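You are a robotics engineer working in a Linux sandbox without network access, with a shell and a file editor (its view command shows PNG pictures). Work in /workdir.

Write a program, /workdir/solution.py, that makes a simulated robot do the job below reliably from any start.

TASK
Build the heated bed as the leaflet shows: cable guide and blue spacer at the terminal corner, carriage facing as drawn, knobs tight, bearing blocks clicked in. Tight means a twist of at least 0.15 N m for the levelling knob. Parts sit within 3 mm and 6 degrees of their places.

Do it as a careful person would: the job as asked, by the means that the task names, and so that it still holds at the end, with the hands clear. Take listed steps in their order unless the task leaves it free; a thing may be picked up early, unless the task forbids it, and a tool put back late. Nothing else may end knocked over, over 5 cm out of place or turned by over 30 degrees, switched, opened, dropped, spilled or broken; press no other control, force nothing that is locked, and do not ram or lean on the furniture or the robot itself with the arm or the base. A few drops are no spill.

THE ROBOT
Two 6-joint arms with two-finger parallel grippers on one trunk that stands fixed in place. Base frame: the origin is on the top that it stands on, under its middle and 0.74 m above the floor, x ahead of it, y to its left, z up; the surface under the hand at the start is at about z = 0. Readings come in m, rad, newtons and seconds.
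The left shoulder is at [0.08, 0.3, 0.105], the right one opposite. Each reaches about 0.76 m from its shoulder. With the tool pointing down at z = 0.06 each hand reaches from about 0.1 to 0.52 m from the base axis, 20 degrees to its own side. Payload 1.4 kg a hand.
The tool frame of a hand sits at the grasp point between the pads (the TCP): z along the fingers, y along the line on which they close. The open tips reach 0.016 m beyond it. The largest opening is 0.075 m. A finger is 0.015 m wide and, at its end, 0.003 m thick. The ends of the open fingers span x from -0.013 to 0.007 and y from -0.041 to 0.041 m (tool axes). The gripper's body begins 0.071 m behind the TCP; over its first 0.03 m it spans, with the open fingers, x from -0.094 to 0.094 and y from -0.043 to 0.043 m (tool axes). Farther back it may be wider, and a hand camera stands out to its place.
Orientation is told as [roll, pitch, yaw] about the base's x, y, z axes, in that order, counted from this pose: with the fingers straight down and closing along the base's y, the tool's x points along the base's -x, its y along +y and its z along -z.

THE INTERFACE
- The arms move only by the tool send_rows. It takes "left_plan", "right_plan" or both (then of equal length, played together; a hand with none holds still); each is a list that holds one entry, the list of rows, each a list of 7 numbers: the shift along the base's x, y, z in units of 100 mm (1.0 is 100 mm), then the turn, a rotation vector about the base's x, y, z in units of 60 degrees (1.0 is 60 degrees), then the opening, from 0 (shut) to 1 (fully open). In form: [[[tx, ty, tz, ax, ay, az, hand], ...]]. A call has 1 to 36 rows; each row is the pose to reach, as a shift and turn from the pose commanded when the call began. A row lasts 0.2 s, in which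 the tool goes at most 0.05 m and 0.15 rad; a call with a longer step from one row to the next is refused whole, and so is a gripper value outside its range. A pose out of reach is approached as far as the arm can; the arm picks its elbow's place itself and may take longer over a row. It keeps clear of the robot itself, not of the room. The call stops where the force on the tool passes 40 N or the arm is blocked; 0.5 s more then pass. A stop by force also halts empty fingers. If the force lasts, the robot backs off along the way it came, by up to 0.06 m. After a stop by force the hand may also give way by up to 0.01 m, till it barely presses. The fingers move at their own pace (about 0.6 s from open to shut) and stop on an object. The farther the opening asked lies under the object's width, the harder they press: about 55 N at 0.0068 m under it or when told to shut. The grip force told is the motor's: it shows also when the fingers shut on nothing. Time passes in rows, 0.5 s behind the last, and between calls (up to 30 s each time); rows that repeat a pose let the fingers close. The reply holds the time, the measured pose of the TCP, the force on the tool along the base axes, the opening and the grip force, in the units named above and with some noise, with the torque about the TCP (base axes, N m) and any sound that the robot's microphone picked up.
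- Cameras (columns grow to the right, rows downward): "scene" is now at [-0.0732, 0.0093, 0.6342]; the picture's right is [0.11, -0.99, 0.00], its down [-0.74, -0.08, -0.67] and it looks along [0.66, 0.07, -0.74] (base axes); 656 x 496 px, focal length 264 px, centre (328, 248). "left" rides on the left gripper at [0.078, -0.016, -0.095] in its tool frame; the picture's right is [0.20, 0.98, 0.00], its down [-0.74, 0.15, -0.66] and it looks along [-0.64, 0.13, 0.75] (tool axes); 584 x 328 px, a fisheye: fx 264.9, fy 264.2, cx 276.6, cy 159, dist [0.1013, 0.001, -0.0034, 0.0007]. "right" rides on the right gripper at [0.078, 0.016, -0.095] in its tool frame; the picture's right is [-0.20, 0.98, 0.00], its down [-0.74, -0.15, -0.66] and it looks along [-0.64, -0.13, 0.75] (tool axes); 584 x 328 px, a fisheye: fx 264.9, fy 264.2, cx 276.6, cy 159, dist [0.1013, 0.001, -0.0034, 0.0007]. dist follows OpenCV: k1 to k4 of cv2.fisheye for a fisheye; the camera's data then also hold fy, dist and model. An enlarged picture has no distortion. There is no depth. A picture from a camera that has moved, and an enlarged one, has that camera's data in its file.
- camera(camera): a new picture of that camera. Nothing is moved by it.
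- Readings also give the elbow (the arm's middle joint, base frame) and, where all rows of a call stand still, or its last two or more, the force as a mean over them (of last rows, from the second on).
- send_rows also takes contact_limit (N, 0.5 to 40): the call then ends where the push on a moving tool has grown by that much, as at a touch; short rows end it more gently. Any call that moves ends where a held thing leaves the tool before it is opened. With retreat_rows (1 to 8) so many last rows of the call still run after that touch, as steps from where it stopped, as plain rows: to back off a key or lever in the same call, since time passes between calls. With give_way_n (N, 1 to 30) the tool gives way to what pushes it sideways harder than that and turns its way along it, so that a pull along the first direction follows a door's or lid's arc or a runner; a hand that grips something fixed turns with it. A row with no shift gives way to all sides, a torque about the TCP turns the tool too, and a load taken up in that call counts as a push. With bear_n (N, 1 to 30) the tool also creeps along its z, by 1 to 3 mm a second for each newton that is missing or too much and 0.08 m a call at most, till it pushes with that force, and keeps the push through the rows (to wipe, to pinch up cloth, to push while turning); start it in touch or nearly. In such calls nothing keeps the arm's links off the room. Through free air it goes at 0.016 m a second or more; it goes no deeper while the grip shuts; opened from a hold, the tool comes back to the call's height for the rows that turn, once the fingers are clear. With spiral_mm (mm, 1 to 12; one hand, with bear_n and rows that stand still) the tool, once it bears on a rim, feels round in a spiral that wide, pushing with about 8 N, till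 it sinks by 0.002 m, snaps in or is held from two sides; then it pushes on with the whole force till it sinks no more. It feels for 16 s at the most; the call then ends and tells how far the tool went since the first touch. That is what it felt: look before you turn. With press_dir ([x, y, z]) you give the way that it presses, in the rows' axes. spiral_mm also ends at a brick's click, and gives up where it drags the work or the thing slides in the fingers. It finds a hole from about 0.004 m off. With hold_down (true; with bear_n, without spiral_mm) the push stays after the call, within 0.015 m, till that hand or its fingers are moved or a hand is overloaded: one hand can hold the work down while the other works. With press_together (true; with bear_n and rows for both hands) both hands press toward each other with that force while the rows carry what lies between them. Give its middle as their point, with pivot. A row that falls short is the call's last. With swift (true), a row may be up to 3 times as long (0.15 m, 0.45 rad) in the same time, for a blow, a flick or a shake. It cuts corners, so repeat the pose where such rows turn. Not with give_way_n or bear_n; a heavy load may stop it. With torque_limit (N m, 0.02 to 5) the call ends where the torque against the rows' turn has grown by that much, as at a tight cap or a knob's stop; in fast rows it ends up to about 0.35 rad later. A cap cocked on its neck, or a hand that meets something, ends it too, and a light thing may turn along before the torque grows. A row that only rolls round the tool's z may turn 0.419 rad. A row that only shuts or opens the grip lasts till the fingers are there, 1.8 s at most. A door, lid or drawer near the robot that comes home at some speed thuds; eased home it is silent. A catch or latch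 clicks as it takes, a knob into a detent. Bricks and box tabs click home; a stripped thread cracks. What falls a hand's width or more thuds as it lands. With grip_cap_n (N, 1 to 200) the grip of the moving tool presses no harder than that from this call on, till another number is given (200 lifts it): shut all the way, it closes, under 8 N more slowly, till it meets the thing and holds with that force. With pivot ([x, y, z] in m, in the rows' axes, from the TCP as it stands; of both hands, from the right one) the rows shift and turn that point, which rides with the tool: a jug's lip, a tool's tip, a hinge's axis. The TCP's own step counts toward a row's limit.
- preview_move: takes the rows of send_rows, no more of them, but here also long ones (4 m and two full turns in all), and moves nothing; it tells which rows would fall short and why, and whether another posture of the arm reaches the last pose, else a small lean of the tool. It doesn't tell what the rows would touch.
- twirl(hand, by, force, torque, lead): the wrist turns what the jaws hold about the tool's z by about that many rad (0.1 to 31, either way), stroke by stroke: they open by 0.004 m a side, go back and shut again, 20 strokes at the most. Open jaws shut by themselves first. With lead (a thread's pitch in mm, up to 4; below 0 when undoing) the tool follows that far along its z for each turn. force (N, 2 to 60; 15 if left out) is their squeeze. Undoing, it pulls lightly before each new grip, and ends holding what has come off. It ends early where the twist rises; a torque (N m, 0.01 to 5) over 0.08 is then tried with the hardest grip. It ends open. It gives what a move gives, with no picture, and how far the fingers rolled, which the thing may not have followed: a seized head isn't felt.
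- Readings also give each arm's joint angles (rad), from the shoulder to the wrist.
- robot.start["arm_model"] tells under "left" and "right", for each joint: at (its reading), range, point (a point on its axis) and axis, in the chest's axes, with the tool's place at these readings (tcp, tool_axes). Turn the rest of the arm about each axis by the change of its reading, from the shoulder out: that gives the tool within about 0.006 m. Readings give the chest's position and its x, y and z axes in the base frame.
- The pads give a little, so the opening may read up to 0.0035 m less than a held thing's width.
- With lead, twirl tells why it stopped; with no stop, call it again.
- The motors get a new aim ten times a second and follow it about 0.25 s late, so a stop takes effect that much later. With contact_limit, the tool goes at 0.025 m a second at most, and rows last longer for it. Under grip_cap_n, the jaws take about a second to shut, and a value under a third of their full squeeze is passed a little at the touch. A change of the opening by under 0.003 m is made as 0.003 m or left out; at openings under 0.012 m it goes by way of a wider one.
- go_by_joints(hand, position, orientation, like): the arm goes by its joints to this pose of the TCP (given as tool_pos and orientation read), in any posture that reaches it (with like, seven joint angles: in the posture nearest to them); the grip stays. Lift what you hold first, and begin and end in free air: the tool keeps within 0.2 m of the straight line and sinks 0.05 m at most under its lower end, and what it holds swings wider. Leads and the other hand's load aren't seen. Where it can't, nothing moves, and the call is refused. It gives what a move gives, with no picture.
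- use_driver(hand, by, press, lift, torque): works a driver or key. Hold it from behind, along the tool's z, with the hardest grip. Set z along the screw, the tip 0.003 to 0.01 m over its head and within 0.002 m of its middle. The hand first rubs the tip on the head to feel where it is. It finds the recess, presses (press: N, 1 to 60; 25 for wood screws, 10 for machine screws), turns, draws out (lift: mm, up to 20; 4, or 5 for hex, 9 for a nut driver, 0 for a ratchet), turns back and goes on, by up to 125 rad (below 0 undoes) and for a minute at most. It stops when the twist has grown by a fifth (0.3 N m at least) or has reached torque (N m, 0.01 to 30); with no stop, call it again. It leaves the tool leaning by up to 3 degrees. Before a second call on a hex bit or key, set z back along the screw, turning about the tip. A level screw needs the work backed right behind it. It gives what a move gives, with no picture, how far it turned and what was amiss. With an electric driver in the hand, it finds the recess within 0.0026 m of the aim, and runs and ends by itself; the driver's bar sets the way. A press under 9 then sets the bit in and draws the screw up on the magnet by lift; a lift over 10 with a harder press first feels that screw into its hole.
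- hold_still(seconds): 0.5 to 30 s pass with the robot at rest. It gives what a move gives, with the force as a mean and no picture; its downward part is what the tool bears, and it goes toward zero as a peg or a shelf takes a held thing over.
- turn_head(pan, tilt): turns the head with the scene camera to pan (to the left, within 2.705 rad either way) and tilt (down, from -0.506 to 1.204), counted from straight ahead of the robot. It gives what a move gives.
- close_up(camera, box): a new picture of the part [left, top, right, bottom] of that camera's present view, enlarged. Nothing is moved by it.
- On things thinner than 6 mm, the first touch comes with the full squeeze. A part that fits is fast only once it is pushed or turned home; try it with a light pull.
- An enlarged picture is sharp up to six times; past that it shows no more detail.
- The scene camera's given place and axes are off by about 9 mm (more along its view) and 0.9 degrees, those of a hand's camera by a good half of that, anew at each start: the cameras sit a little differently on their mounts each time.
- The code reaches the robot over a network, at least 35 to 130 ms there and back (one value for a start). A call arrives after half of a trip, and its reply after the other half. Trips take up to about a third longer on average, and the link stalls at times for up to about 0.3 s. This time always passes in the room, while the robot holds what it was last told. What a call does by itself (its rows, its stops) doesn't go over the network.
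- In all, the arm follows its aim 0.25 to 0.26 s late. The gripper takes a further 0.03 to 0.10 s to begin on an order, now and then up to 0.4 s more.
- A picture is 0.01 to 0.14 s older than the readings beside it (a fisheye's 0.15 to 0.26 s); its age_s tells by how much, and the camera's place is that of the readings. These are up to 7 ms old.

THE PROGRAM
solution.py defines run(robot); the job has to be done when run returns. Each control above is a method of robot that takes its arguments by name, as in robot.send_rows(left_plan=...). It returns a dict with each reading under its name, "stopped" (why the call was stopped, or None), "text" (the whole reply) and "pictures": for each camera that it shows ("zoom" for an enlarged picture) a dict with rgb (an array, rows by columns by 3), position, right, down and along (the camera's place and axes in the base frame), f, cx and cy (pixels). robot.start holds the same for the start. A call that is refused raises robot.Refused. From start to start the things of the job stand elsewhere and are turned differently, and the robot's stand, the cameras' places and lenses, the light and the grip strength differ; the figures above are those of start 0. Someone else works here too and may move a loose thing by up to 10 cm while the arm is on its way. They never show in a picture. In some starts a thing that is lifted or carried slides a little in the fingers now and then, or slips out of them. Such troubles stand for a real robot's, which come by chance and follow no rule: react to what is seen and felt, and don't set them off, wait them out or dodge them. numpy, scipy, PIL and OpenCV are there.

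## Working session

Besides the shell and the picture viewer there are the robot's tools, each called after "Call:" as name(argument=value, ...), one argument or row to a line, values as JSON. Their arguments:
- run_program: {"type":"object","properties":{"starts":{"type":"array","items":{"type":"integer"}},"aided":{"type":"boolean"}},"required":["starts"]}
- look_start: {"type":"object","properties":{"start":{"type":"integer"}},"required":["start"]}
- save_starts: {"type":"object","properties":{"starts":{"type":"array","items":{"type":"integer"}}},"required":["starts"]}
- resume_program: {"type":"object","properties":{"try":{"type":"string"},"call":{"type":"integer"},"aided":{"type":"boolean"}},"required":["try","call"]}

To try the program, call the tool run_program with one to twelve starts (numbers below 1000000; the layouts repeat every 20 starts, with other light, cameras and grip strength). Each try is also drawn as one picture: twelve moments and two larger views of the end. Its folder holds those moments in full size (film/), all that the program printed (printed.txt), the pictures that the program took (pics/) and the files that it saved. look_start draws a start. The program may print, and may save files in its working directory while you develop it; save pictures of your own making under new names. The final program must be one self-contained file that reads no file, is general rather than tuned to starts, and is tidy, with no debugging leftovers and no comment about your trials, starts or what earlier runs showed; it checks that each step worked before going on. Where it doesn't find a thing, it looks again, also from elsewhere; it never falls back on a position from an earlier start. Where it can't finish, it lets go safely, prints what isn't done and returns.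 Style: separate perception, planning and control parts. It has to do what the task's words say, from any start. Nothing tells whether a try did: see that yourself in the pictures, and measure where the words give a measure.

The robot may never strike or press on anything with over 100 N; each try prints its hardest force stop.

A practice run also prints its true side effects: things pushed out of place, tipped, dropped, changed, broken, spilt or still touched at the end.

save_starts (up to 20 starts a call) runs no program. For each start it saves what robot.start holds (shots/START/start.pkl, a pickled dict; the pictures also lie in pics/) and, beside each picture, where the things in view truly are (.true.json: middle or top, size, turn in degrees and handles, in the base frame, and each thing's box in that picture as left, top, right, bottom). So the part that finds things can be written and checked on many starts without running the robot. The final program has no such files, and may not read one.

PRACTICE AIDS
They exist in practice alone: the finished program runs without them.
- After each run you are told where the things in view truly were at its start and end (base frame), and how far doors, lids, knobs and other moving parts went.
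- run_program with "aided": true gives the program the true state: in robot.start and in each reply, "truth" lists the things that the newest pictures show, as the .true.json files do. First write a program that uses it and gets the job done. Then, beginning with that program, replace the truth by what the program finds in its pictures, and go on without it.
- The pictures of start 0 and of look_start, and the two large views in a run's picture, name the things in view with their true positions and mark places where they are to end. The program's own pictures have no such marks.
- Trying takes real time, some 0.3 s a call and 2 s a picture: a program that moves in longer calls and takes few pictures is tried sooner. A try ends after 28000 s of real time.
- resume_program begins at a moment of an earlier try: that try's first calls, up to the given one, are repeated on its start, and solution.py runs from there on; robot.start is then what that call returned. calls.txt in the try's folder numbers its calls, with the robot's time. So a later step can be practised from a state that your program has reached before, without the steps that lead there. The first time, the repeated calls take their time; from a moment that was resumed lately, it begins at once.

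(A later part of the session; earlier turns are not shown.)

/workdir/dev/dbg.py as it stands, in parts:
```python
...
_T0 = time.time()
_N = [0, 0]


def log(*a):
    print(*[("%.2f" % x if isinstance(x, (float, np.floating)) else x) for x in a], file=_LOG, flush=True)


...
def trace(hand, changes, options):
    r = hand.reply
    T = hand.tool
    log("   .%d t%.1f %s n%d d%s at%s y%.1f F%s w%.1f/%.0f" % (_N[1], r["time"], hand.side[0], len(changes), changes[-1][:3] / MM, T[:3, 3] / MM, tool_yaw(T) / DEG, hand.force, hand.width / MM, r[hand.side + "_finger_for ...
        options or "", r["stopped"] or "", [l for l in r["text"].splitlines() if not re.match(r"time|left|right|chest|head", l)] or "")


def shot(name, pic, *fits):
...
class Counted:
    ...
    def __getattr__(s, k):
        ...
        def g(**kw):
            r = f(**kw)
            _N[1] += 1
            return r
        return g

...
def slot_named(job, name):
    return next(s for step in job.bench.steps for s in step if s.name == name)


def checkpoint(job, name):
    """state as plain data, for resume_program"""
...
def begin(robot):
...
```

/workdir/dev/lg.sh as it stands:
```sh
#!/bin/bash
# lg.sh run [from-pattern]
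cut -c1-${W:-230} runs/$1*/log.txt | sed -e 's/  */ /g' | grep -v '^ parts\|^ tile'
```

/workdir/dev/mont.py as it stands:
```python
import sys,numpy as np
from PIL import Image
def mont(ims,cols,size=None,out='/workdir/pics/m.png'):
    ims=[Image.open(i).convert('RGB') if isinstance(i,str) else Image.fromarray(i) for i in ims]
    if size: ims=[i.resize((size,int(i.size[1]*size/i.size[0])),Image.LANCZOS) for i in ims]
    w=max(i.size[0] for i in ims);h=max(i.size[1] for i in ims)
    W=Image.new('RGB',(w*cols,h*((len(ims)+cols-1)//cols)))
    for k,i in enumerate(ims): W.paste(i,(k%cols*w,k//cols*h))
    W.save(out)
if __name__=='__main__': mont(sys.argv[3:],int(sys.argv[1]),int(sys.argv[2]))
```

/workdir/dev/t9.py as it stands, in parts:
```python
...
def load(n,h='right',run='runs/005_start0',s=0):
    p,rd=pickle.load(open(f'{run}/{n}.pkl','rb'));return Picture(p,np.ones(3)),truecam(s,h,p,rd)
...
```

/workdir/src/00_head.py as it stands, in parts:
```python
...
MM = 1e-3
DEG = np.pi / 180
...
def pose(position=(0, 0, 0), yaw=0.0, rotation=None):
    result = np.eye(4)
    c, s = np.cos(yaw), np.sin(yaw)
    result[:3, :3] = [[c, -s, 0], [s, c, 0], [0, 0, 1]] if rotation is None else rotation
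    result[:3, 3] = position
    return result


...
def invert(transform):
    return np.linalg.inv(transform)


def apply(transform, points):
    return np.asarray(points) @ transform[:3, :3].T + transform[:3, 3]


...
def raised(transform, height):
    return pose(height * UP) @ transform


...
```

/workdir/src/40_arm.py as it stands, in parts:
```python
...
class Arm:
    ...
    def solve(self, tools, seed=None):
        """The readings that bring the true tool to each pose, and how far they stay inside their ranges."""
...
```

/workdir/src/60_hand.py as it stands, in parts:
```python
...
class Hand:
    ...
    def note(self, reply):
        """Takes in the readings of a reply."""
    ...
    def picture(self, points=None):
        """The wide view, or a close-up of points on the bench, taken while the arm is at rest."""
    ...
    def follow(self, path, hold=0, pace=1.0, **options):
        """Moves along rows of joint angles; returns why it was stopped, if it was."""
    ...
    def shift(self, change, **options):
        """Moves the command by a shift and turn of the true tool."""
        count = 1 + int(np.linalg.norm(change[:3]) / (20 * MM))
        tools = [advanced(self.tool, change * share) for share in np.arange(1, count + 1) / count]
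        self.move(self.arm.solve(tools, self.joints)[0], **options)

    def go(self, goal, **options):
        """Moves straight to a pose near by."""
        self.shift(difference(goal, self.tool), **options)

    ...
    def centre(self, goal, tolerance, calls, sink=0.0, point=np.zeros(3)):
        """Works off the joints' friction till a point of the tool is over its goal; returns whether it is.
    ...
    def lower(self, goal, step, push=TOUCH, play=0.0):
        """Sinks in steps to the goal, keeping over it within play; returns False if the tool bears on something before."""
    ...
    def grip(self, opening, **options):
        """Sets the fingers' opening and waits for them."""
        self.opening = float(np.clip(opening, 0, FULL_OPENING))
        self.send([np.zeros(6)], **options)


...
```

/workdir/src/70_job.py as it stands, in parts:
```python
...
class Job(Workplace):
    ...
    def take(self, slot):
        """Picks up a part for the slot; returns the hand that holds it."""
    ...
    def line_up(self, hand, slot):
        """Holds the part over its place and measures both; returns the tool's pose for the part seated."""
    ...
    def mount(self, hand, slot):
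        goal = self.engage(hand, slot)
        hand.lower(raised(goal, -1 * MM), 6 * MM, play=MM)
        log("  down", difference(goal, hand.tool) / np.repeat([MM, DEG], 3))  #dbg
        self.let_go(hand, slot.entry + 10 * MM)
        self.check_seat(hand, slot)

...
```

```bash
cd /workdir && dev/lg.sh 019 | grep -v "^ \.[0-9]" | tail -70
```

```text
 fit orange spacer ['d002'] [218.4 -145.1 0.0 | 0.0 0.0] -> [217.2 -143.0 3.5 | -0.0 0.5] 1.00 199 [0.02 0.05 0.1 ]
 preview [208.1 -123.5 27.9 | 105.8 170.9] every row is in reach
 fit orange spacer ['d003'] [217.2 -143.0 3.5 | -0.0 0.0] -> [216.6 -143.2 4.0 | -0.0 0.6] 0.97 261 [0.02 0.03 0.05]
CHECKPOINT held orange spacer 3 calls 149 time 147.90 real 12
 fit orange spacer ['d004'] [269.0 154.8 46.0 | -38.0 0.1] -> [268.8 155.1 45.7 | -38.0 0.5] 0.66 62 [0.08 0.12 0.2 ]
 in tool [0.5 -0.1 19.6 | 105.1 172.7] -> [0.8 -0.4 19.9 | 105.0 172.4]
 fit heated bed ['d005'] [343.9 57.3 0.0 | -98.1 0.0] -> [344.1 57.9 -1.0 | -98.1 0.3] 0.99 296 [0.09 0.06 0.14]
 fit heated bed ['d006', 'd007'] [344.1 57.9 -1.0 | -98.1 0.3] -> [344.0 58.1 -1.0 | -98.1 0.3] 0.99 600 [0.04 0.03 0.06]
 centred True [ 0.44 0.03 -31.23]
 down [-0.58 -0.37 0.46 0.04 -0.02 -0.2 ]
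 fit heated bed ['d008'] [344.0 58.1 0.0 | -98.1 0.0] -> [343.2 58.2 -1.1 | -98.2 0.4] 0.98 287 [0.09 0.06 0.14]
 fit heated bed ['d009', 'd010'] [343.2 58.2 -1.1 | -98.2 0.4] -> [343.3 58.2 -1.2 | -98.2 0.4] 0.99 583 [0.04 0.03 0.06]
 fit orange spacer ['d011'] [271.3 154.5 3.5 | -98.2 0.4] -> [271.6 154.3 3.9 | -98.2 0.4] 1.00 109 [0.08 0.02 0.19]
 seat orange spacer 3 [ 0.15 0.31 0.43 -0.01 0.04 -0. ]
CHECKPOINT orange spacer 3 calls 176 time 167.60 real 32
leg orange spacer 1 right 0 15.00 [311.1 -224.4 0.0 | 0.0 0.0] [415.2 -38.1 4.0 | 36.8 0.0] 0.86 0.24
 fit orange spacer ['d013'] [300.2 -221.2 0.0 | 0.0 0.0] -> [302.2 -221.0 -3.2 | -0.0 0.8] 1.00 190 [0.07 0.02 0.1 ]
 fit orange spacer ['d014'] [302.2 -221.0 -3.2 | -0.0 0.0] -> [303.0 -221.0 -3.5 | -0.0 0.7] 0.92 229 [0.06 0.02 0.05]
CHECKPOINT held orange spacer 1 calls 191 time 187.90 real 46
 fit orange spacer ['d015'] [414.8 -39.0 48.9 | 36.9 0.2] -> [415.6 -38.9 49.4 | 36.9 0.8] 0.99 83 [0.11 0.06 0.09]
 in tool [1.2 -0.0 22.2 | -164.4 164.6] -> [0.6 -0.6 21.8 | -164.4 164.1]
 fit heated bed ['d016'] [343.3 58.2 0.0 | -98.2 0.0] -> [342.1 57.4 -0.7 | -97.9 0.1] 1.00 295 [0.11 0.08 0.14]
 fit heated bed ['d017', 'd018'] [342.1 57.4 -0.7 | -97.9 0.1] -> [342.2 57.2 -0.7 | -98.0 0.1] 0.99 665 [0.05 0.04 0.06]
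 centred True [ -0.24 -0.26 -29.29]
 down [-1.21 0.04 0.32 -0.05 0.17 0.02]
 fit heated bed ['d019'] [342.2 57.2 0.0 | -98.0 0.0] -> [344.1 55.9 -0.0 | -98.2 0.2] 1.00 306 [0.1 0.11 0.12]
 fit heated bed ['d020', 'd021'] [344.1 55.9 -0.0 | -98.2 0.2] -> [344.3 55.8 0.0 | -98.4 0.2] 0.98 577 [0.04 0.04 0.06]
 fit orange spacer ['d022'] [416.1 -40.7 3.8 | -98.4 0.2] -> [415.2 -41.2 4.4 | -98.4 0.7] 0.95 146 [0.05 0.04 0.11]
 seat orange spacer 1 [ 0.71 -0.76 0.68 0.54 0.61 -0. ]
CHECKPOINT orange spacer 1 calls 219 time 207.20 real 70
 preview [235.4 -213.8 29.1 | -162.5 176.2] every row is in reach
leg orange spacer 2 right 0 8.00 [237.0 -227.5 0.0 | 0.0 0.0] [247.9 -15.9 4.0 | 51.6 0.0] 0.92 0.32
 fit orange spacer ['d024'] [235.8 -227.8 0.0 | 0.0 0.0] -> [238.0 -227.7 -3.7 | -0.0 0.7] 1.00 182 [0.07 0.02 0.11]
 preview [236.3 -214.1 29.1 | -162.5 176.2] every row is in reach
 fit orange spacer ['d025'] [238.0 -227.7 -3.7 | -0.0 0.0] -> [238.3 -226.6 -3.5 | -0.0 0.6] 0.93 230 [0.05 0.01 0.06]
CHECKPOINT held orange spacer 2 calls 234 time 219.10 real 81
 fit orange spacer ['d026'] [248.1 -16.7 48.8 | 51.9 0.1] -> [248.4 -16.9 48.8 | 51.9 1.6] 0.99 86 [0.1 0.05 0.11]
 in tool [0.4 -0.0 20.8 | -164.8 171.7] -> [0.4 -0.4 20.8 | -164.8 170.6]
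 fit heated bed ['d027'] [344.3 55.8 0.0 | -98.4 0.0] -> [343.3 59.5 -0.9 | -97.9 0.1] 0.99 192 [0.21 0.16 0.51]
 fit heated bed ['d028', 'd029'] [343.3 59.5 -0.9 | -97.9 0.1] -> [343.1 59.2 -0.6 | -97.9 0.1] 0.99 531 [0.07 0.04 0.18]
 centred False [ 0.62 0.45 -30.77]
 down [-1.66 -1.6 1.56 -0.04 0.25 -0.04]
 fit heated bed ['d030'] [343.1 59.2 0.0 | -97.9 0.0] -> [345.5 58.8 -1.0 | -98.3 0.1] 1.00 190 [0.21 0.19 0.54]
 fit heated bed ['d031', 'd032'] [345.5 58.8 -1.0 | -98.3 0.1] -> [345.0 58.5 -0.2 | -98.1 0.2] 0.97 461 [0.07 0.05 0.16]
 fit orange spacer ['d033'] [248.9 -13.6 3.6 | -98.1 0.2] -> [248.3 -14.5 4.5 | -98.1 0.4] 0.96 138 [0.07 0.03 0.15]
 seat orange spacer 2 [ 1.01 -0.46 0.92 0.06 0.17 0. ]
CHECKPOINT orange spacer 2 calls 266 time 241.50 real 114
leg carriage left 90 8.00 [308.0 352.0 0.0 | 0.0 0.0] [345.0 58.5 22.0 | -98.1 0.0] 0.71 0.84
 fit carriage ['d034', 'd035'] [309.1 349.4 1.0 | 90.4 1.0] -> [309.2 349.2 1.0 | 90.3 1.0] 0.83 1056 [0.04 0.02 0.07]
leg carriage left -90 8.00 [309.2 349.2 0.0 | 90.3 0.0] relay [310.0 325.0 0.0 | 0.0 0.0] 0.90 0.61
 fit carriage ['d036', 'd037'] [309.4 348.4 1.6 | 90.3 0.6] -> [309.3 348.4 1.5 | 90.3 0.5] 0.82 1259 [0.02 0.05 0.07]
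 fit carriage ['d038'] [309.3 348.4 1.5 | 90.3 0.0] -> [308.8 349.5 1.4 | 90.4 0.6] 0.69 602 [0.02 0.04 0.04]
CHECKPOINT held carriage calls 286 time 263.70 real 136
 fit carriage ['d039'] [312.4 349.6 21.2 | 30.0 0.9] -> [312.3 349.8 21.3 | 29.9 1.0] 0.75 637 [0.02 0.04 0.04]
 in tool [2.1 0.1 28.1 | 89.8 172.0] -> [2.4 0.1 28.0 | 89.9 172.1]
leg carriage left 90 8.00 [310.6 350.2 0.0 | 30.0 0.0] [345.0 58.5 22.0 | -98.1 0.0] 0.60 0.84
 fit carriage ['d040', 'd041'] [310.8 351.0 1.0 | 30.0 1.2] -> [311.2 350.4 1.0 | 29.9 1.1] 0.84 1239 [0.02 0.04 0.07]
 fit carriage ['d042'] [311.2 350.4 1.0 | 29.9 0.0] -> [311.3 348.5 1.2 | 29.8 0.7] 0.82 627 [0.02 0.04 0.04]
CHECKPOINT held carriage calls 320 time 294.80 real 164
 fit carriage ['d043', 'd044'] [343.6 57.8 50.0 | -98.4 0.7] -> [342.8 57.7 50.4 | -98.5 0.7] 0.82 1073 [0.03 0.04 0.06]
 in tool [3.9 -0.0 25.2 | -90.0 172.6] -> [4.7 -0.2 24.7 | -90.0 172.7]
 fit heated bed ['d045'] [345.0 58.5 0.0 | -98.1 0.0] -> [343.6 56.2 0.9 | -98.4 0.1] 0.99 280 [0.22 0.03 0.08]
 fit heated bed ['d046', 'd047'] [343.6 56.2 0.9 | -98.4 0.1] -> [343.5 56.0 0.7 | -98.4 0.1] 0.99 521 [0.07 0.02 0.05]
 centred True [ 0.02 0.05 -14.1 -0.1 0.06 -13.77 -0.08 0.19 -13.78 0.04 0.17 -14.11]
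 down [-0.03 0.11 -0.28 -0. -0.06 -0.14]
 fit heated bed ['d048'] [343.5 56.0 0.0 | -98.4 0.0] -> [344.2 57.4 1.5 | -98.2 0.1] 0.98 325 [0.17 0.03 0.07]
 fit heated bed ['d049', 'd050'] [344.2 57.4 1.5 | -98.2 0.1] -> [344.2 57.3 1.5 | -98.2 0.1] 0.98 800 [0.07 0.02 0.05]
 fit carriage ['d051'] [344.2 57.4 23.5 | -98.2 0.1] -> [343.9 56.6 24.2 | -98.3 0.1] 0.83 747 [0.02 0.04 0.06]
 seat carriage [ 0.82 -0.18 0.72 0.13 0.02 -0.15]
CHECKPOINT carriage calls 348 time 318.40 real 194
```

```bash
cd /workdir && cat > dev/x6.py <<'EOF'


def knob_z(job, hand, slot, note=""):
    wide = hand.picture()
    t = [x for x in (LAST[0].get("truth") or []) if "knob" in x["name"] or "heated" in x["name"]]
    log("KNOB", note, [(x["name"][:3], x["centre"], x["yaw"], x["tilt"]) for x in t if x["centre"][2] > 0.01], shot("k", wide))


def run(robot):
    global TILTS
    job = begin(robot)
    try:
        slot = slot_named(job, "knob 3")
        TILTS = np.array([0.0])
        hand = job.take(slot)
        checkpoint(job, "held knob")
        goal = job.line_up(hand, slot)
        point = apply(hand.load.in_tool, np.zeros(3))
        off = lambda: (apply(hand.tool, point) - apply(goal, point)) / MM
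        hand.lower(raised(goal, slot.entry + 4 * MM), 3 * MM)
        hand.centre(raised(goal, slot.entry + 2 * MM), 0.5 * MM, 6, 0.5 * MM, point)
        ok = hand.lower(raised(goal, -3 * MM), 2 * MM, 5)
        log("TOUCH", ok, off(), hand.force)
        checkpoint(job, "touch")
        knob_z(job, hand, slot)
        for k in range(8):
            r = hand.note(job.robot.twirl(hand=hand.side, by=6.28 if k < 2 else 20, force=15, lead=0.8, torque=0.25))
            trace(hand, [np.zeros(6)], "twirl")
            log("TWIRL", off(), list(r.keys())[-4:])
            knob_z(job, hand, slot)
            if r["stopped"] and k > 0:
                break
    except Exception:
        log(traceback.format_exc())
        print("failed")
EOF
python3 - <<'EOF'
p='/workdir/dev/dbg.py'; s=open(p).read()
s=s.replace('''            _N[1] += 1
            return r''','''            _N[1] += 1
            LAST[0] = r
            return r''').replace('_N = [0, 0]\n','_N = [0, 0]\nLAST = [None]\n')
open(p,'w').write(s)
EOF
python3 dev/build.py dev/x6.py runs/019_start0/ck_carriage.pkl
```

```text
resume at call 348 of runs/019_start0
1886 lines
```

Call:
resume_program(
  try="019_start0",
  call=348,
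  aided=true,
)

```text
start 0: the program ran to its end; ended at 437 s after 42 calls; force stops 1, the hardest at 40 N; side effects: hb wheel3 is still touched; picture: runs/020_start0/film.png
truly, at the start (base frame, m): heated bed middle [0.337, 0.079, 0.017], turned -98.0 degrees; cable guide middle [0.261, -0.076, 0.009], turned -102.0 degrees; short spacer middle [0.184, -0.162, 0.007], turned -26.0 degrees; tall spacer middle [0.236, -0.205, 0.009], turned 34.0 degrees; tall spacer middle [0.212, -0.121, 0.009], turned -67.0 degrees; tall spacer middle [0.301, -0.198, 0.009], turned 10.0 degrees; bed carriage middle [0.301, 0.373, 0.014], turned 91.0 degrees; levelling knob middle [0.306, -0.289, 0.007], turned -72.0 degrees; levelling knob middle [0.456, -0.113, 0.007], turned -100.0 degrees; levelling knob middle [0.389, -0.098, 0.007], turned -151.0 degrees; levelling knob middle [0.384, -0.204, 0.007], turned 29.0 degrees; bearing block middle [0.496, -0.182, 0.013], turned 165.0 degrees; bearing block middle [0.563, -0.173, 0.013], turned 79.0 degrees; bearing block middle [0.61, -0.293, 0.013], turned 43.0 degrees; leaflet middle [0.619, 0.09, 0.133], turned -90.0 degrees
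truly, at the end (base frame, m): heated bed middle [0.334, 0.079, 0.017], turned -99.0 degrees; cable guide middle [0.44, 0.149, 0.012], turned -98.0 degrees; short spacer middle [0.43, 0.15, 0.015], turned -34.0 degrees; tall spacer middle [0.237, 0.009, 0.013], turned 87.0 degrees; tall spacer middle [0.263, 0.176, 0.013], turned -107.0 degrees; tall spacer middle [0.404, -0.018, 0.013], turned 46.0 degrees; bed carriage middle [0.306, 0.368, 0.014], turned 90.0 degrees; levelling knob middle [0.306, -0.289, 0.007], turned -72.0 degrees; levelling knob middle [0.456, -0.113, 0.007], turned -100.0 degrees; levelling knob middle [0.389, -0.098, 0.007], turned -151.0 degrees; levelling knob middle [0.236, 0.008, 0.037], turned -49.0 degrees; bearing block middle [0.496, -0.182, 0.013], turned 165.0 degrees; bearing block middle [0.563, -0.173, 0.013], turned 79.0 degrees; bearing block middle [0.61, -0.293, 0.013], turned 43.0 degrees; leaflet middle [0.619, 0.09, 0.133], turned -90.0 degrees
```

```bash
cd /workdir && W=700 dev/lg.sh 020 | tail -60
```

```text
leg knob 3 right 0 0.00 [378.5 -227.3 0.0 | 15.0 0.0] [248.0 -14.7 25.0 | 51.8 0.0] 0.73 0.43
 .350 t322.9 l n18 d[-210.22 462.28 58.64] at[134.68 512.34 155.19] y70.2 F[2.5 4.5 2.9] w22.0/0 Tz0.01 ['stops so far: 1, the hardest at 40 N']
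 .351 t325.9 r n12 d[229.73 266.81 -82.83] at[ 372.57 -227.21 77.57] y15.1 F[-2.8 -1.1 -0.2] w53.5/0 Tz0.06 ['stops so far: 1, the hardest at 40 N']
 .352 t326.9 r n2 d[ 6.03 0.2 -18.36] at[ 384.81 -224.47 63.36] y15.0 F[ 0. -0.6 1.8] w53.5/0 Tz0.03 ['stops so far: 1, the hardest at 40 N']
 fit knob ['d002'] [385.1 -228.8 0.0 | 0.0 0.0] -> [386.2 -228.9 -3.7 | -1.2 1.0] 0.85 199 [0.05 0.02 0.08]
 fit knob ['d003'] [385.1 -228.8 0.0 | 10.0 0.0] -> [386.2 -228.9 -3.7 | -1.2 1.0] 0.85 199 [0.05 0.02 0.08]
 fit knob ['d004'] [385.1 -228.8 0.0 | 20.0 0.0] -> [386.1 -228.9 -3.6 | 28.8 1.0] 0.85 199 [0.05 0.03 0.08]
 .356 t328.5 r n2 d[ 1.85 -4.09 -31.51] at[ 388.67 -231.56 31. ] y28.2 F[ 1.5 -0.5 2.2] w53.5/0 Tz-0.03 ['stops so far: 1, the hardest at 40 N']
 .357 t329.3 r n1 d[-1.36 1.78 -0.93] at[ 385.91 -229.88 28.25] y28.5 F[-4.2 -1.6 -0.2] w53.5/0 Tz-0.05 ['stops so far: 1, the hardest at 40 N']
 .358 t330.1 r n1 d[ 0.3 0.78 -8.03] at[ 388.06 -229.54 21.63] y28.5 F[3.8 1.4 2. ] w53.5/0 Tz-0.03 ['stops so far: 1, the hardest at 40 N']
 .359 t330.9 r n1 d[-1.03 0.53 -4.74] at[ 386.93 -228.68 17.39] y28.8 F[ 0.8 -0.1 1.6] w53.5/0 Tz-0.02 ['stops so far: 1, the hardest at 40 N']
 fit knob ['d005'] [386.2 -228.9 -3.7 | -1.2 0.0] -> [386.6 -226.7 -3.2 | -0.9 1.1] 0.85 233 [0.05 0.03 0.06]
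 .362 t332.8 r n1 d[0. 0. 0.] at[ 386.66 -228.14 16.47] y29.2 F[ 0.1 -0.7 1.8] w38.6/21 Tz-0.01 {'grip_cap_n': 25} ['stops so far: 1, the hardest at 40 N']
 .363 t333.8 r n2 d[ 0.42 -0.09 22.96] at[ 383.55 -229.74 26.69] y29.2 F[-1.2 0.1 -3.4] w39.3/1 Tz-0.05 ['stops so far: 1, the hardest at 40 N']
 .364 t334.5 r n1 d[ 3.26 1.52 12.39] at[ 388.67 -227.38 37.28] y29.2 F[ 1. -1.4 -2.8] w38.6/21 Tz0.01 ['stops so far: 1, the hardest at 40 N']
CHECKPOINT held knob calls 364 time 334.50 real 119
 .365 t336.6 r n7 d[-136.43 201.09 45.56] at[249.33 -15.51 86.42] y81.8 F[-1. -2.2 -0.2] w38.6/22 Tz0.00 ['stops so far: 1, the hardest at 40 N']
 .366 t337.8 r n3 d[ -1.73 -0.21 -20.33] at[247.47 -15.78 74.82] y82.0 F[ 0.9 -0.3 -0.1] w38.6/22 Tz-0.02 ['stops so far: 1, the hardest at 40 N']
 fit knob ['d006'] [247.5 -15.6 54.6 | 51.9 0.2] -> [248.4 -15.4 55.0 | 52.0 0.5] 0.90 183 [0.06 0.03 0.07]
 in tool [-0.7 0.0 19.7 | -149.9 179.0] -> [-1.0 -0.9 19.3 | -150.0 178.8]
 fit heated bed ['d007'] [344.2 57.3 0.0 | -98.2 0.0] -> [344.0 59.5 -0.3 | -97.9 0.2] 1.00 139 [0.25 0.17 0.8 ]
 fit heated bed ['d008', 'd009'] [344.0 59.5 -0.3 | -97.9 0.2] -> [343.8 59.4 -0.1 | -97.8 0.1] 0.93 384 [0.06 0.05 0.17]
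 .370 t339.1 r n1 d[-0.16 1.4 -2.94] at[247.54 -15.91 71.92] y82.0 F[-2.2 -3.7 -0.5] w38.6/21 Tz-0.02 ['stops so far: 1, the hardest at 40 N']
 .371 t339.9 r n1 d[-0.29 0.92 -2.98] at[246.92 -14.49 69.07] y82.3 F[-3.2 -4.8 -0.6] w38.6/21 Tz-0.04 ['stops so far: 1, the hardest at 40 N']
 .372 t340.7 r n1 d[ 0.1 0.01 -3. ] at[247.16 -13.96 67.49] y82.3 F[-0.1 0.1 1. ] w38.6/22 Tz0.00 ['stops so far: 1, the hardest at 40 N']
 .373 t341.4 r n1 d[-0.07 -0.33 -3. ] at[247.43 -13.76 62.9 ] y82.2 F[1. 0.2 1.8] w38.6/21 Tz0.00 ['stops so far: 1, the hardest at 40 N']
 .374 t342.3 r n1 d[-0.22 -0.47 -2.99] at[246.48 -14.35 59.64] y82.2 F[1.9 2. 2. ] w38.6/22 Tz0.01 ['stops so far: 1, the hardest at 40 N']
 .375 t343.1 r n1 d[ 0.38 -0.07 -2.32] at[247.55 -14.48 57.3 ] y82.1 F[0.1 0.8 1. ] w38.6/22 Tz-0.06 ['stops so far: 1, the hardest at 40 N']
 .376 t343.9 r n1 d[-0.28 -0.01 -2. ] at[246.96 -14.26 55.29] y82.2 F[-1.1 -1.3 1.1] w38.6/22 Tz-0.01 ['stops so far: 1, the hardest at 40 N']
 .377 t344.6 r n1 d[ 0.09 -0.14 -2. ] at[246.74 -14.69 53.66] y82.1 F[-0.5 -0.1 0.1] w38.6/22 Tz-0.03 ['stops so far: 1, the hardest at 40 N']
 .378 t345.4 r n1 d[ 0.25 0.12 -2.02] at[246.67 -14.24 52.87] y82.1 F[0.4 1.3 3.2] w38.6/21 Tz-0.05 ['stops so far: 1, the hardest at 40 N']
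 .379 t346.1 r n1 d[ 0.3 -0.15 -1.99] at[246.21 -13.61 52.89] y82.3 F[1.4 0.8 3.7] w38.6/21 Tz0.00 ['stops so far: 1, the hardest at 40 N']
 .380 t346.9 r n1 d[ 0.58 -0.55 -1.99] at[246.59 -13.83 53.1 ] y82.2 F[2. 3.2 4.7] w38.6/22 Tz-0.03 ['stops so far: 1, the hardest at 40 N']
 .381 t347.7 r n1 d[ 0.34 -0.41 -1.99] at[246.73 -14.05 52.79] y82.2 F[1.8 2.9 8.1] w38.6/22 Tz-0.04 ['stops so far: 1, the hardest at 40 N']
TOUCH False [-0.44 0.49 8.45] [1.8 2.9 8.1]
CHECKPOINT touch calls 381 time 347.70 real 133
KNOB [('hea', [0.337, 0.079, 0.017], -98.0, 0), ('lev', [0.24, 0.006, 0.041], 82.0, 1)] d010
 .384 t379.9 r n1 d[0. 0. 0.] at[246.99 -20.67 39.49] y-67.5 F[2.9 1.7 0.3] w37.9/13 Tz0.31 twirl the arm has no room for the strokes ['stops so far: 1, the hardest at 40 N', 'fingers rolled: 2.321', 'strokes: 5', 'stopped: the arm has no room for the strokes']
TWIRL [-1.74 -8.77 -4.86] ['fingers rolled', 'strokes', 'truth', 'pictures']
KNOB [('hea', [0.336, 0.079, 0.017], -98.0, 0), ('lev', [0.239, 0.007, 0.037], -46.0, 0)] d011
 .387 t436.4 r n1 d[0. 0. 0.] at[248.64 -33.98 20.18] y-67.6 F[ 0.1 -2.1 -1. ] w16.4/1 Tz0.05 twirl the grip shut on nothing ['stops so far: 1, the hardest at 40 N', 'fingers rolled: 0.017', 'strokes: 1', 'stopped: the grip shut on nothing']
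TWIRL [ 0.35 -23.04 -24.08] ['fingers rolled', 'strokes', 'truth', 'pictures']
KNOB [('hea', [0.334, 0.079, 0.017], -99.0, 0), ('lev', [0.237, 0.008, 0.037], -49.0, 0)] d012
```

View /workdir/runs/020_start0/film.png

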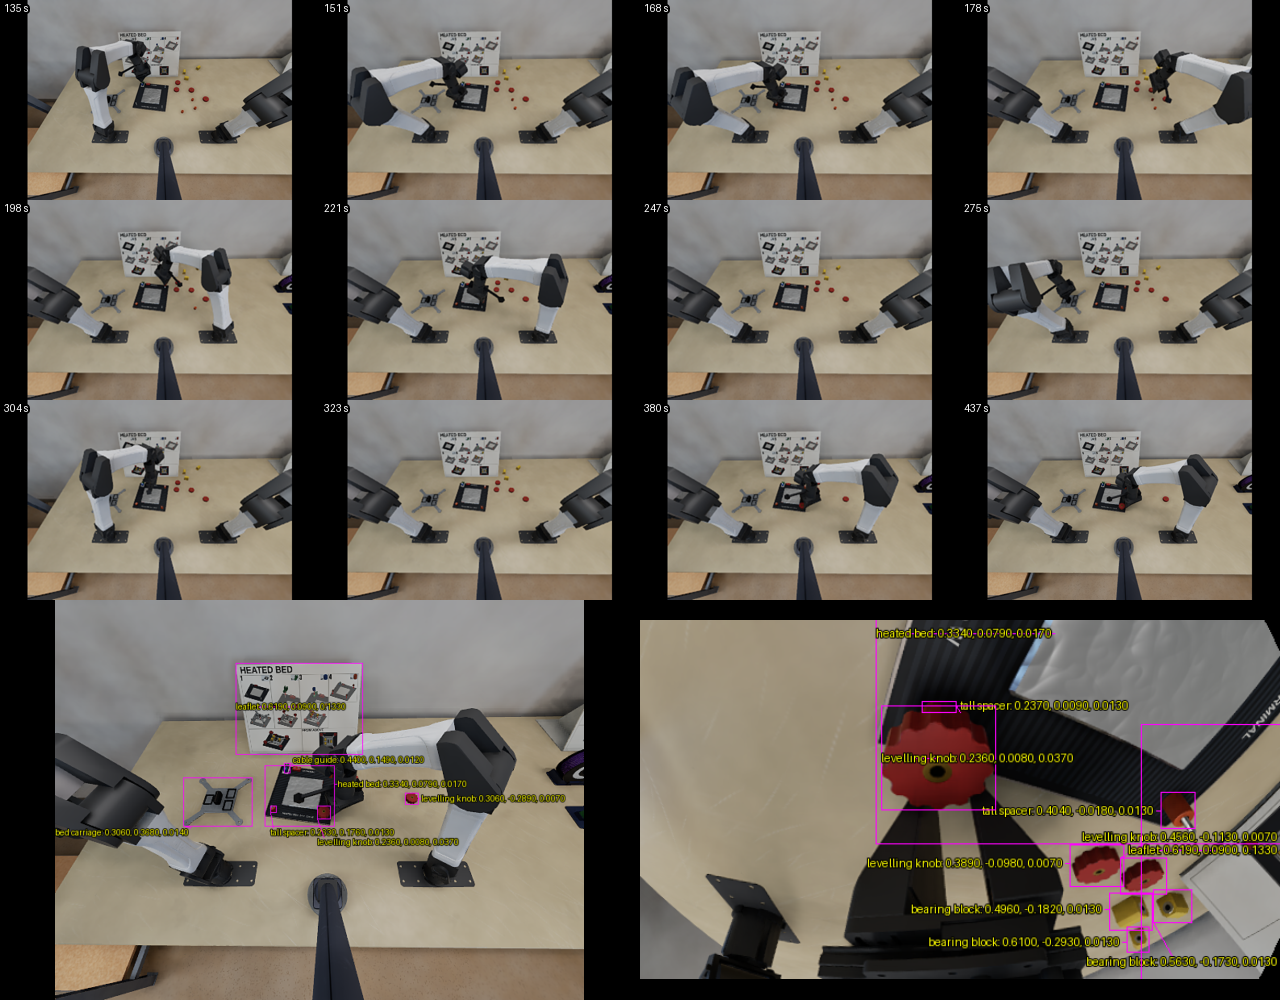

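```bash
cd /workdir && diff <(head -348 runs/019_start0/calls.txt) <(head -348 runs/020_start0/calls.txt) | head -40; cat runs/020_start0/printed.txt | head; dev/lg.sh 019 | grep -A28 "^leg carriage left 90" | grep "^ \." | head -40
```

```text
286,348c286,348
< 286 263.7 s send_rows
< 287 265.9 s send_rows
< 288 266.9 s send_rows
< 289 266.9 s close_up
< 290 267.0 s close_up
< 291 267.9 s send_rows
< 292 268.6 s send_rows
< 293 269.4 s send_rows
< 294 270.1 s send_rows
< 295 270.9 s send_rows
< 296 271.7 s send_rows
< 297 272.4 s send_rows
< 298 273.2 s send_rows
< 299 274.6 s send_rows
< 300 275.6 s send_rows
< 301 276.4 s send_rows
< 302 282.3 s send_rows
< 303 283.2 s send_rows
< 304 283.3 s close_up
< 305 283.4 s close_up
< 306 284.1 s close_up
< 307 285.5 s send_rows
< 308 286.2 s send_rows
< 309 287.0 s send_rows
< 310 287.8 s send_rows
< 311 288.6 s send_rows
< 312 289.3 s send_rows
< 313 290.1 s send_rows
< 314 290.9 s send_rows
< 315 291.6 s send_rows
< 316 291.7 s close_up
< 317 291.8 s close_up
< 318 292.9 s send_rows
< 319 294.0 s send_rows
< 320 294.8 s send_rows
< 321 299.2 s send_rows
< 322 300.4 s send_rows
< 323 300.4 s close_up
< 324 300.5 s close_up
 .267 t246.7 r n19 d[-102.44 -467.37 79.82] at[ 136.31 -508.66 159.35] y-69.9 F[ 1.9 -3. 1.7] w22.1/0 Tz-0.02 
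 .268 t248.7 l n7 d[ 172.12 -159.25 -69.89] at[304.93 348.05 88.48] y90.2 F[-0.2 0.3 2.2] w30.4/0 Tz-0.03 
 .269 t249.8 l n3 d[ 3.13 2.05 -20.83] at[307.99 351.9 68.5 ] y90.3 F[-0.7 0.5 1.9] w30.4/0 Tz-0.02 
 .273 t254.4 l n12 d[ 0.58 -4.27 14.74] at[302.53 351.1 76.72] y1.1 F[-3.3 -0.4 -2.4] w30.4/0 Tz0.04 
 .274 t255.4 l n2 d[ 4.99 -1.91 -9.11] at[312.72 349.69 74. ] y0.4 F[0. 0.7 0.3] w30.4/0 Tz0.02 
 .278 t257.7 l n2 d[ -5.36 -2.03 -21.71] at[306.28 346.98 51.26] y-0.0 F[-3.3 0.3 -0.2] w30.4/0 Tz-0.01 
 .279 t258.5 l n1 d[ 0.81 0.92 -0.99] at[308.28 347.49 48.96] y0.1 F[2.4 1.3 3.1] w30.4/0 Tz0.02 
 .280 t259.3 l n1 d[-0.48 0.54 -8.02] at[308.17 347.24 42.85] y-0.0 F[-0.6 0. 2. ] w30.4/0 Tz0.01 
 .281 t260.1 l n1 d[-0.41 0.7 -8.04] at[308.18 347.68 34.81] y0.1 F[-0.6 0.1 1.7] w30.4/0 Tz-0.01 
 .282 t260.8 l n1 d[-0.41 0.43 -4.64] at[307.28 348.01 30.23] y0.1 F[ 1. -0.8 1.5] w30.4/0 Tz0.02 
 .284 t261.9 l n1 d[0. 0. 0.] at[307.08 347.93 29.53] y0.1 F[ 0.2 -1. 2.7] w15.5/55 Tz0.00 {'grip_cap_n': 50} 
 .285 t262.9 l n2 d[-0.02 0.17 23.1 ] at[304.68 347.45 40.56] y0.2 F[-1.3 -0.4 -4.6] w15.5/55 Tz0.02 
 .286 t263.7 l n1 d[ 2.39 0.56 12.1 ] at[307.5 348.55 53.72] y0.2 F[ 0.3 -0.2 -4.3] w15.5/55 Tz0.03 
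 .287 t265.9 l n8 d[1.58 3.18 1.66] at[307.58 353.31 56.14] y-59.8 F[-2.4 -0.1 -4.6] w15.5/55 Tz0.04 
 .288 t266.9 l n2 d[ 1.79 -1.83 -15.99] at[311.45 351.8 49.3 ] y-60.3 F[ 0.2 -0.4 -1. ] w15.5/55 Tz0.04 
 .291 t267.9 l n1 d[-1.15 0.03 -3.03] at[309.34 351.42 45.24] y-60.4 F[-0.4 -0.2 -0.8] w15.5/55 Tz0.05 
 .292 t268.6 l n1 d[ 0.13 -0.02 -3.02] at[310.73 351.45 42.56] y-60.5 F[ 0.6 0.5 -0.3] w15.5/55 Tz0.01 
 .293 t269.4 l n1 d[-0.77 -0.04 -3.01] at[310.32 350.99 38.97] y-60.5 F[-0.5 0.3 -0.6] w15.5/55 Tz-0.03 
 .294 t270.1 l n1 d[-0.51 0.27 -3.01] at[309.6 350.45 36.16] y-60.6 F[ 2.4 2.2 -0.4] w15.5/56 Tz-0.06 
 .295 t270.9 l n1 d[-0.06 0.65 -3.03] at[309.6 350.35 33.99] y-60.3 F[ 0.5 0.3 -0.8] w15.5/55 Tz-0.03 
 .296 t271.7 l n1 d[-0.06 0.71 -3.02] at[309.81 351.07 30.8 ] y-60.2 F[0.2 0.5 1.5] w15.5/55 Tz0.02 
 .302 t282.3 l n24 d[ 2.06 -1.66 15.08] at[312.63 346.9 85.93] y119.2 F[-1. 0.1 -2.5] w29.5/0 Tz-0.07 
 .303 t283.2 l n2 d[ -1.12 1.63 -18.15] at[311.52 348.2 70.26] y120.3 F[ 0.4 0.4 -0.9] w29.5/0 Tz-0.07 
 .307 t285.5 l n1 d[ 1.81 -0.49 -18.16] at[313. 349.79 56.7 ] y120.1 F[0.8 0.3 1.7] w29.5/0 Tz-0.07 
 .308 t286.2 l n1 d[-0.63 -0.56 -1.05] at[312.5 349.8 55.32] y120.1 F[0.2 0.4 1.6] w29.5/0 Tz-0.01 
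 .309 t287.0 l n1 d[-0.3 -0.62 -8.06] at[311.69 348.87 47.27] y120.1 F[-1.2 1.3 2. ] w29.5/0 Tz-0.01 
 .310 t287.8 l n1 d[ 0.22 -0.01 -8.06] at[311.32 350.21 39.05] y120.1 F[-0.7 0.6 4.5] w29.5/0 Tz0.02 
 .311 t288.6 l n1 d[ 0.49 -0.89 -8.04] at[312.51 350.15 31.51] y120.1 F[-0.1 -0.7 0.7] w29.5/0 Tz-0.01 
 .312 t289.3 l n1 d[-0.3 -0.81 -1.78] at[311.81 349.96 29.41] y119.8 F[0.9 0.2 2. ] w29.5/0 Tz-0.02 
 .313 t290.1 l n1 d[ 0.16 -0.68 -0.49] at[310.61 349.57 26.7 ] y119.9 F[ 0.6 -0.3 0.5] w29.5/0 Tz0.00 
 .314 t290.9 l n1 d[ 0.94 -0.43 0. ] at[310.6 348.69 26.61] y119.6 F[-0.8 0.5 0.6] w29.5/0 Tz-0.03 
 .315 t291.6 l n1 d[ 0.94 0.16 -0. ] at[311.7 349.09 26.7 ] y119.6 F[-0.1 -0.9 0.7] w29.5/0 Tz0.00 
 .318 t292.9 l n1 d[0. 0. 0.] at[312. 349.38 26.7 ] y119.7 F[0.6 0.5 0.4] w15.5/55 Tz-0.03 {'grip_cap_n': 50} 
 .319 t294.0 l n2 d[-0.01 0.15 23.1 ] at[309.3 347.51 40.39] y119.6 F[-0.6 0.6 -4.2] w15.5/55 Tz-0.08 
 .320 t294.8 l n1 d[2.68 1.96 9.4 ] at[312.9 349.24 49.19] y119.9 F[-0.6 0.1 -3.7] w15.5/55 Tz-0.03 
 .321 t299.2 l n18 d[ 34.49 -296.22 39.07] at[350.29 62.75 90.99] y-7.2 F[-6.3 4.4 -4.6] w15.5/55 Tz0.08 
 .322 t300.4 l n3 d[ -4.63 -4.7 -19.36] at[344.22 57.97 75.53] y-8.5 F[-0.3 0.4 -1. ] w15.5/55 Tz0.02 
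 .325 t301.7 l n1 d[ 0.36 -1.27 -2.98] at[344.33 55.81 74.79] y-8.7 F[ 0.5 1. -0.6] w15.5/55 Tz0.02 
 .326 t302.5 l n1 d[ 0.51 0.11 -3. ] at[344.43 55.06 71. ] y-8.9 F[ 1.9 -0.2 1.1] w15.5/55 Tz-0.02 
 .327 t303.3 l n1 d[ 0.45 0.6 -3. ] at[344.33 55.42 66.7 ] y-8.7 F[ 1. 0. -0.7] w15.5/55 Tz-0.05 
```

```bash
cd /workdir && sed -n 283,303p runs/020_start0/calls.txt; ls runs/020_start0/pics | grep png | tail -40 | tr '\n' ' '; cat runs/020_start0/printed.txt
```

```text
283 260.9 s close_up
284 261.9 s send_rows
285 262.9 s send_rows
286 263.5 s send_rows
287 265.7 s send_rows
288 266.7 s send_rows
289 266.8 s close_up
290 266.9 s close_up
291 267.7 s send_rows
292 268.5 s send_rows
293 269.2 s send_rows
294 270.0 s send_rows
295 270.8 s send_rows
296 271.5 s send_rows
297 272.3 s send_rows
298 273.1 s send_rows
299 274.5 s send_rows
300 275.5 s send_rows
301 276.2 s send_rows
302 282.1 s send_rows
303 283.1 s send_rows
389_zoom.png 395_zoom.png 396_zoom.png 397_zoom.png 402_zoom.png 403_zoom.png 409_zoom.png 410_zoom.png 411_zoom.png 425_zoom.png 426_zoom.png 429_zoom.png 430_zoom.png 433_zoom.png 434_zoom.png 435_zoom.png 
```

```bash
cd /workdir && python3 dev/mont.py 2 760 runs/020_start0/d006* runs/020_start0/d010* runs/020_start0/d011* runs/020_start0/d005*
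```

```text
(no output)
```

View /workdir/pics/m.png

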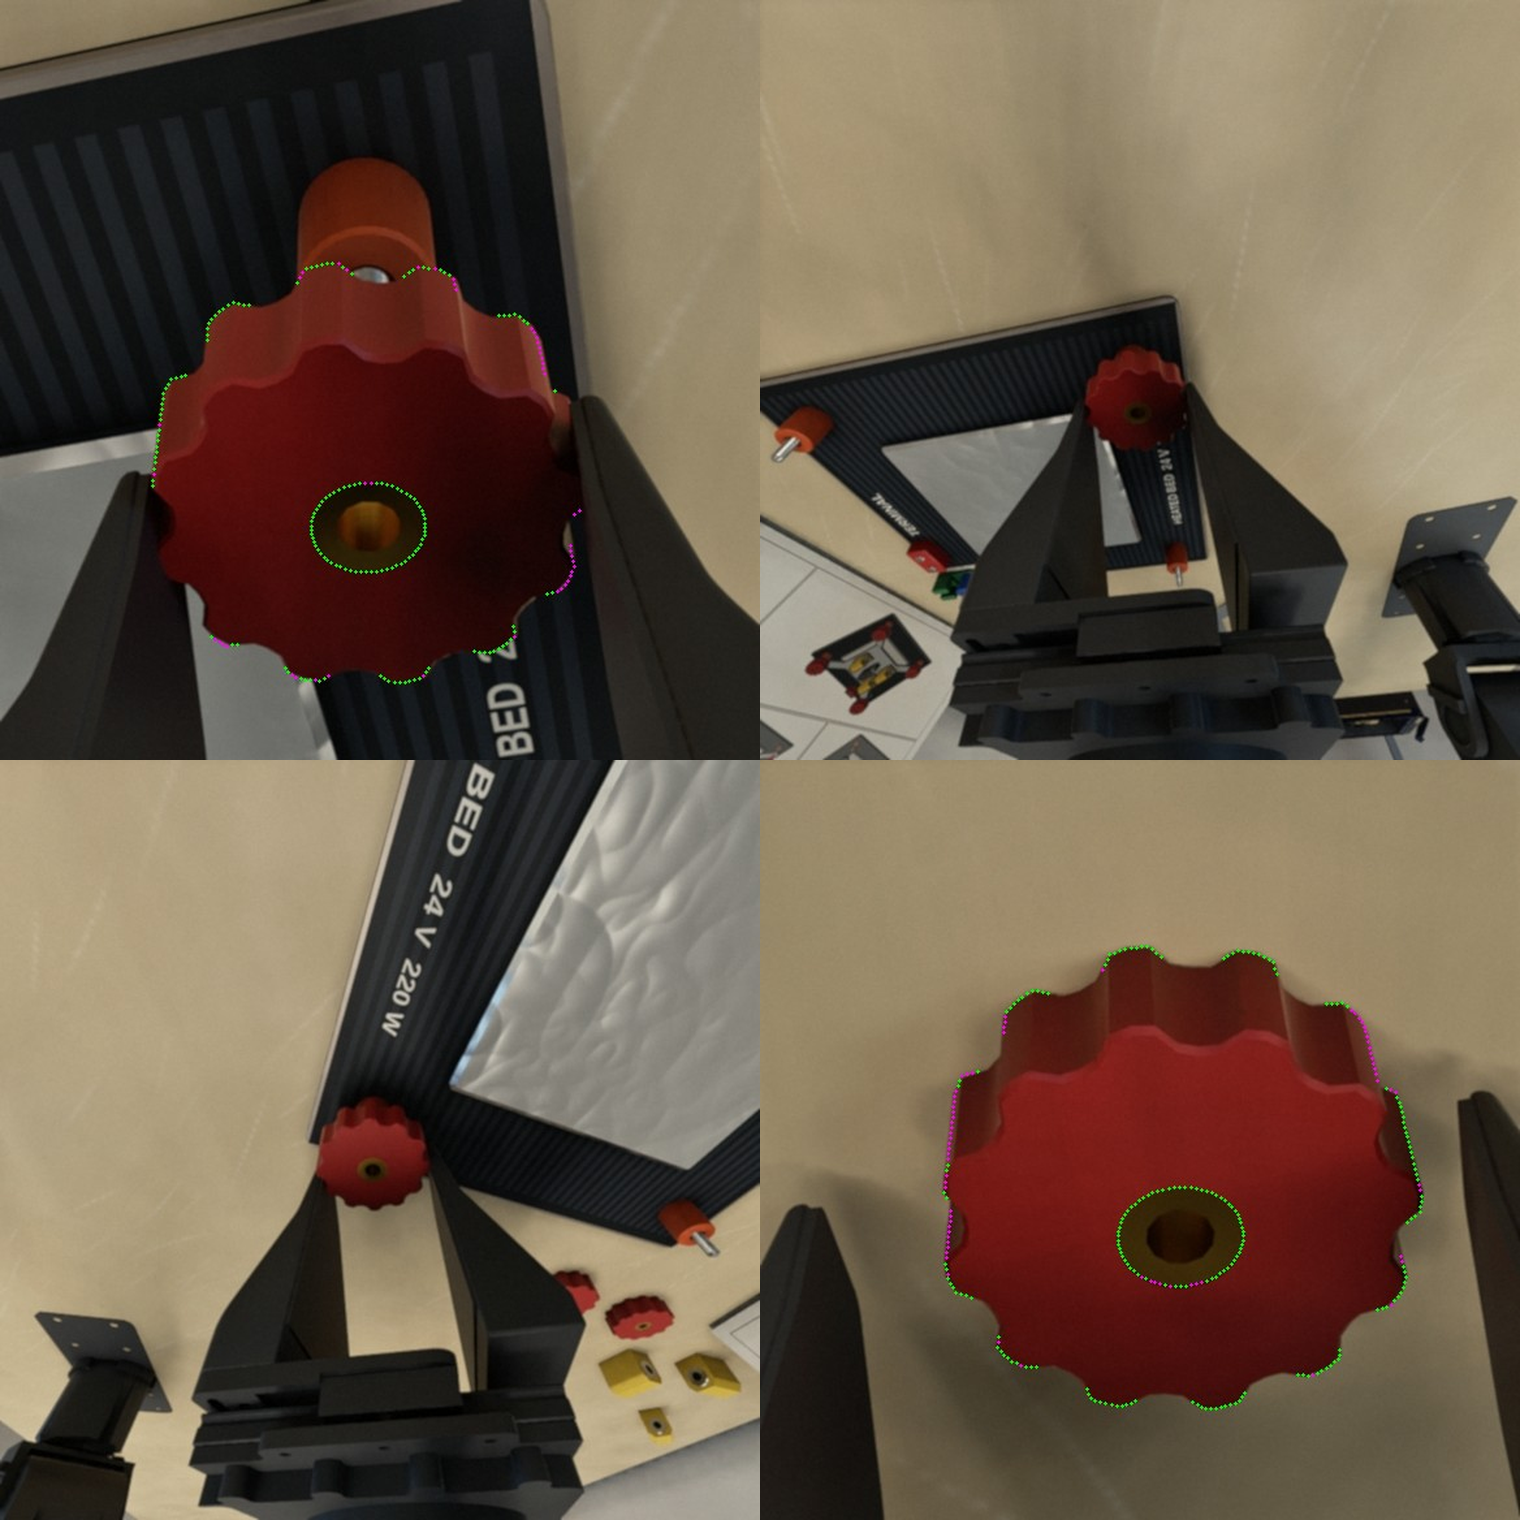

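```bash
cd /workdir && cat > dev/x6.py <<'EOF'


def knob_z(job, hand, slot, note=""):
    wide = hand.picture()
    t = [x for x in (LAST[0].get("truth") or []) if "knob" in x["name"] or "heated" in x["name"]]
    log("KNOB", note, [(x["name"][:3], x["centre"], x["yaw"], x["tilt"]) for x in t if x["centre"][2] > 0.01], shot("k", wide))


def about(point, angle):
    return pose(point) @ pose(yaw=angle) @ pose(-point)


def swing(hand, axis, angle, sink=0.0, **options):
    n = max(1, int(np.ceil(abs(angle) / (7 * DEG))))
    tools = [raised(about(axis, angle * k / n) @ hand.tool, -sink * k / n) for k in range(1, n + 1)]
    js, joints = [], hand.joints
    for t in tools:
        joints = hand.arm.solve(t, joints)[0][0]
        js.append(joints)
    return hand.follow(js, **options)


def run(robot):
    global TILTS
    job = begin(robot)
    try:
        if job.hands[1].load:
            job.mount(job.hands[1], slot_named(job, "carriage"))
            checkpoint(job, "carriage")
        slot = slot_named(job, "knob 3")
        TILTS = np.array([0.0])
        hand = job.take(slot)
        leg = hand.load.leg
        seat = job.bench.bed @ slot.seat
        # start at the counter-clockwise end
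        best = None
        for k in range(12):
            place = leg.leave.place @ pose(yaw=k * 30 * DEG)
            j, room = hand.arm.solve(place @ invert(hand.load.in_tool))
            if room[0] > 0.1 and (best is None or j[0][5] < best[0]):
                best = (j[0][5], place)
        log("start roll", best[0])
        hand.load = hand.load._replace(leg=leg._replace(leave=leg.leave._replace(place=best[1])))
        checkpoint(job, "held knob")
        goal = job.line_up(hand, slot)
        point = apply(hand.load.in_tool, np.zeros(3))
        axis = apply(goal, point)
        off = lambda: (apply(hand.tool, point) - axis) / MM
        hand.lower(raised(goal, slot.entry + 4 * MM), 3 * MM)
        hand.centre(raised(goal, slot.entry + 2 * MM), 0.5 * MM, 6, 0.5 * MM, point)
        ok = hand.lower(raised(goal, -3 * MM), 2 * MM, 4.5)
        log("TOUCH", ok, off(), hand.force)
        checkpoint(job, "touch")
        knob_z(job, hand, slot)
        for stroke in range(8):
            for k in range(6 if stroke < 2 else 2):
                st = swing(hand, apply(hand.tool, point), (-30 if stroke < 2 else -90) * DEG, 0.3 * MM)
                log("TURN", stroke, k, off(), hand.force, hand.reply[hand.side + "_ft_torque"], hand.joints[5])
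            knob_z(job, hand, slot)
            if stroke == 0:
                while hand.force[2] > 2:
                    hand.shift(np.r_[0, 0, 2 * MM, 0, 0, 0])
                log("EASED", off())
            z = off()[2] * MM
            hand.grip(48 * MM)
            log("OPEN", off())
            swing(hand, apply(hand.tool, point), 180 * DEG)
            g = raised(goal, z)
            hand.go(g)
            hand.centre(g, 0.8 * MM, 3, 0, point)
            log("BACK", off())
            knob_z(job, hand, slot)
            hand.grip(0, grip_cap_n=25)
            log("SHUT", off(), hand.force)
    except Exception:
        log(traceback.format_exc())
        print("failed")
EOF
python3 dev/build.py dev/x6.py runs/019_start0/ck_held_carriage.pkl
```

```text
resume at call 320 of runs/019_start0
1928 lines
```

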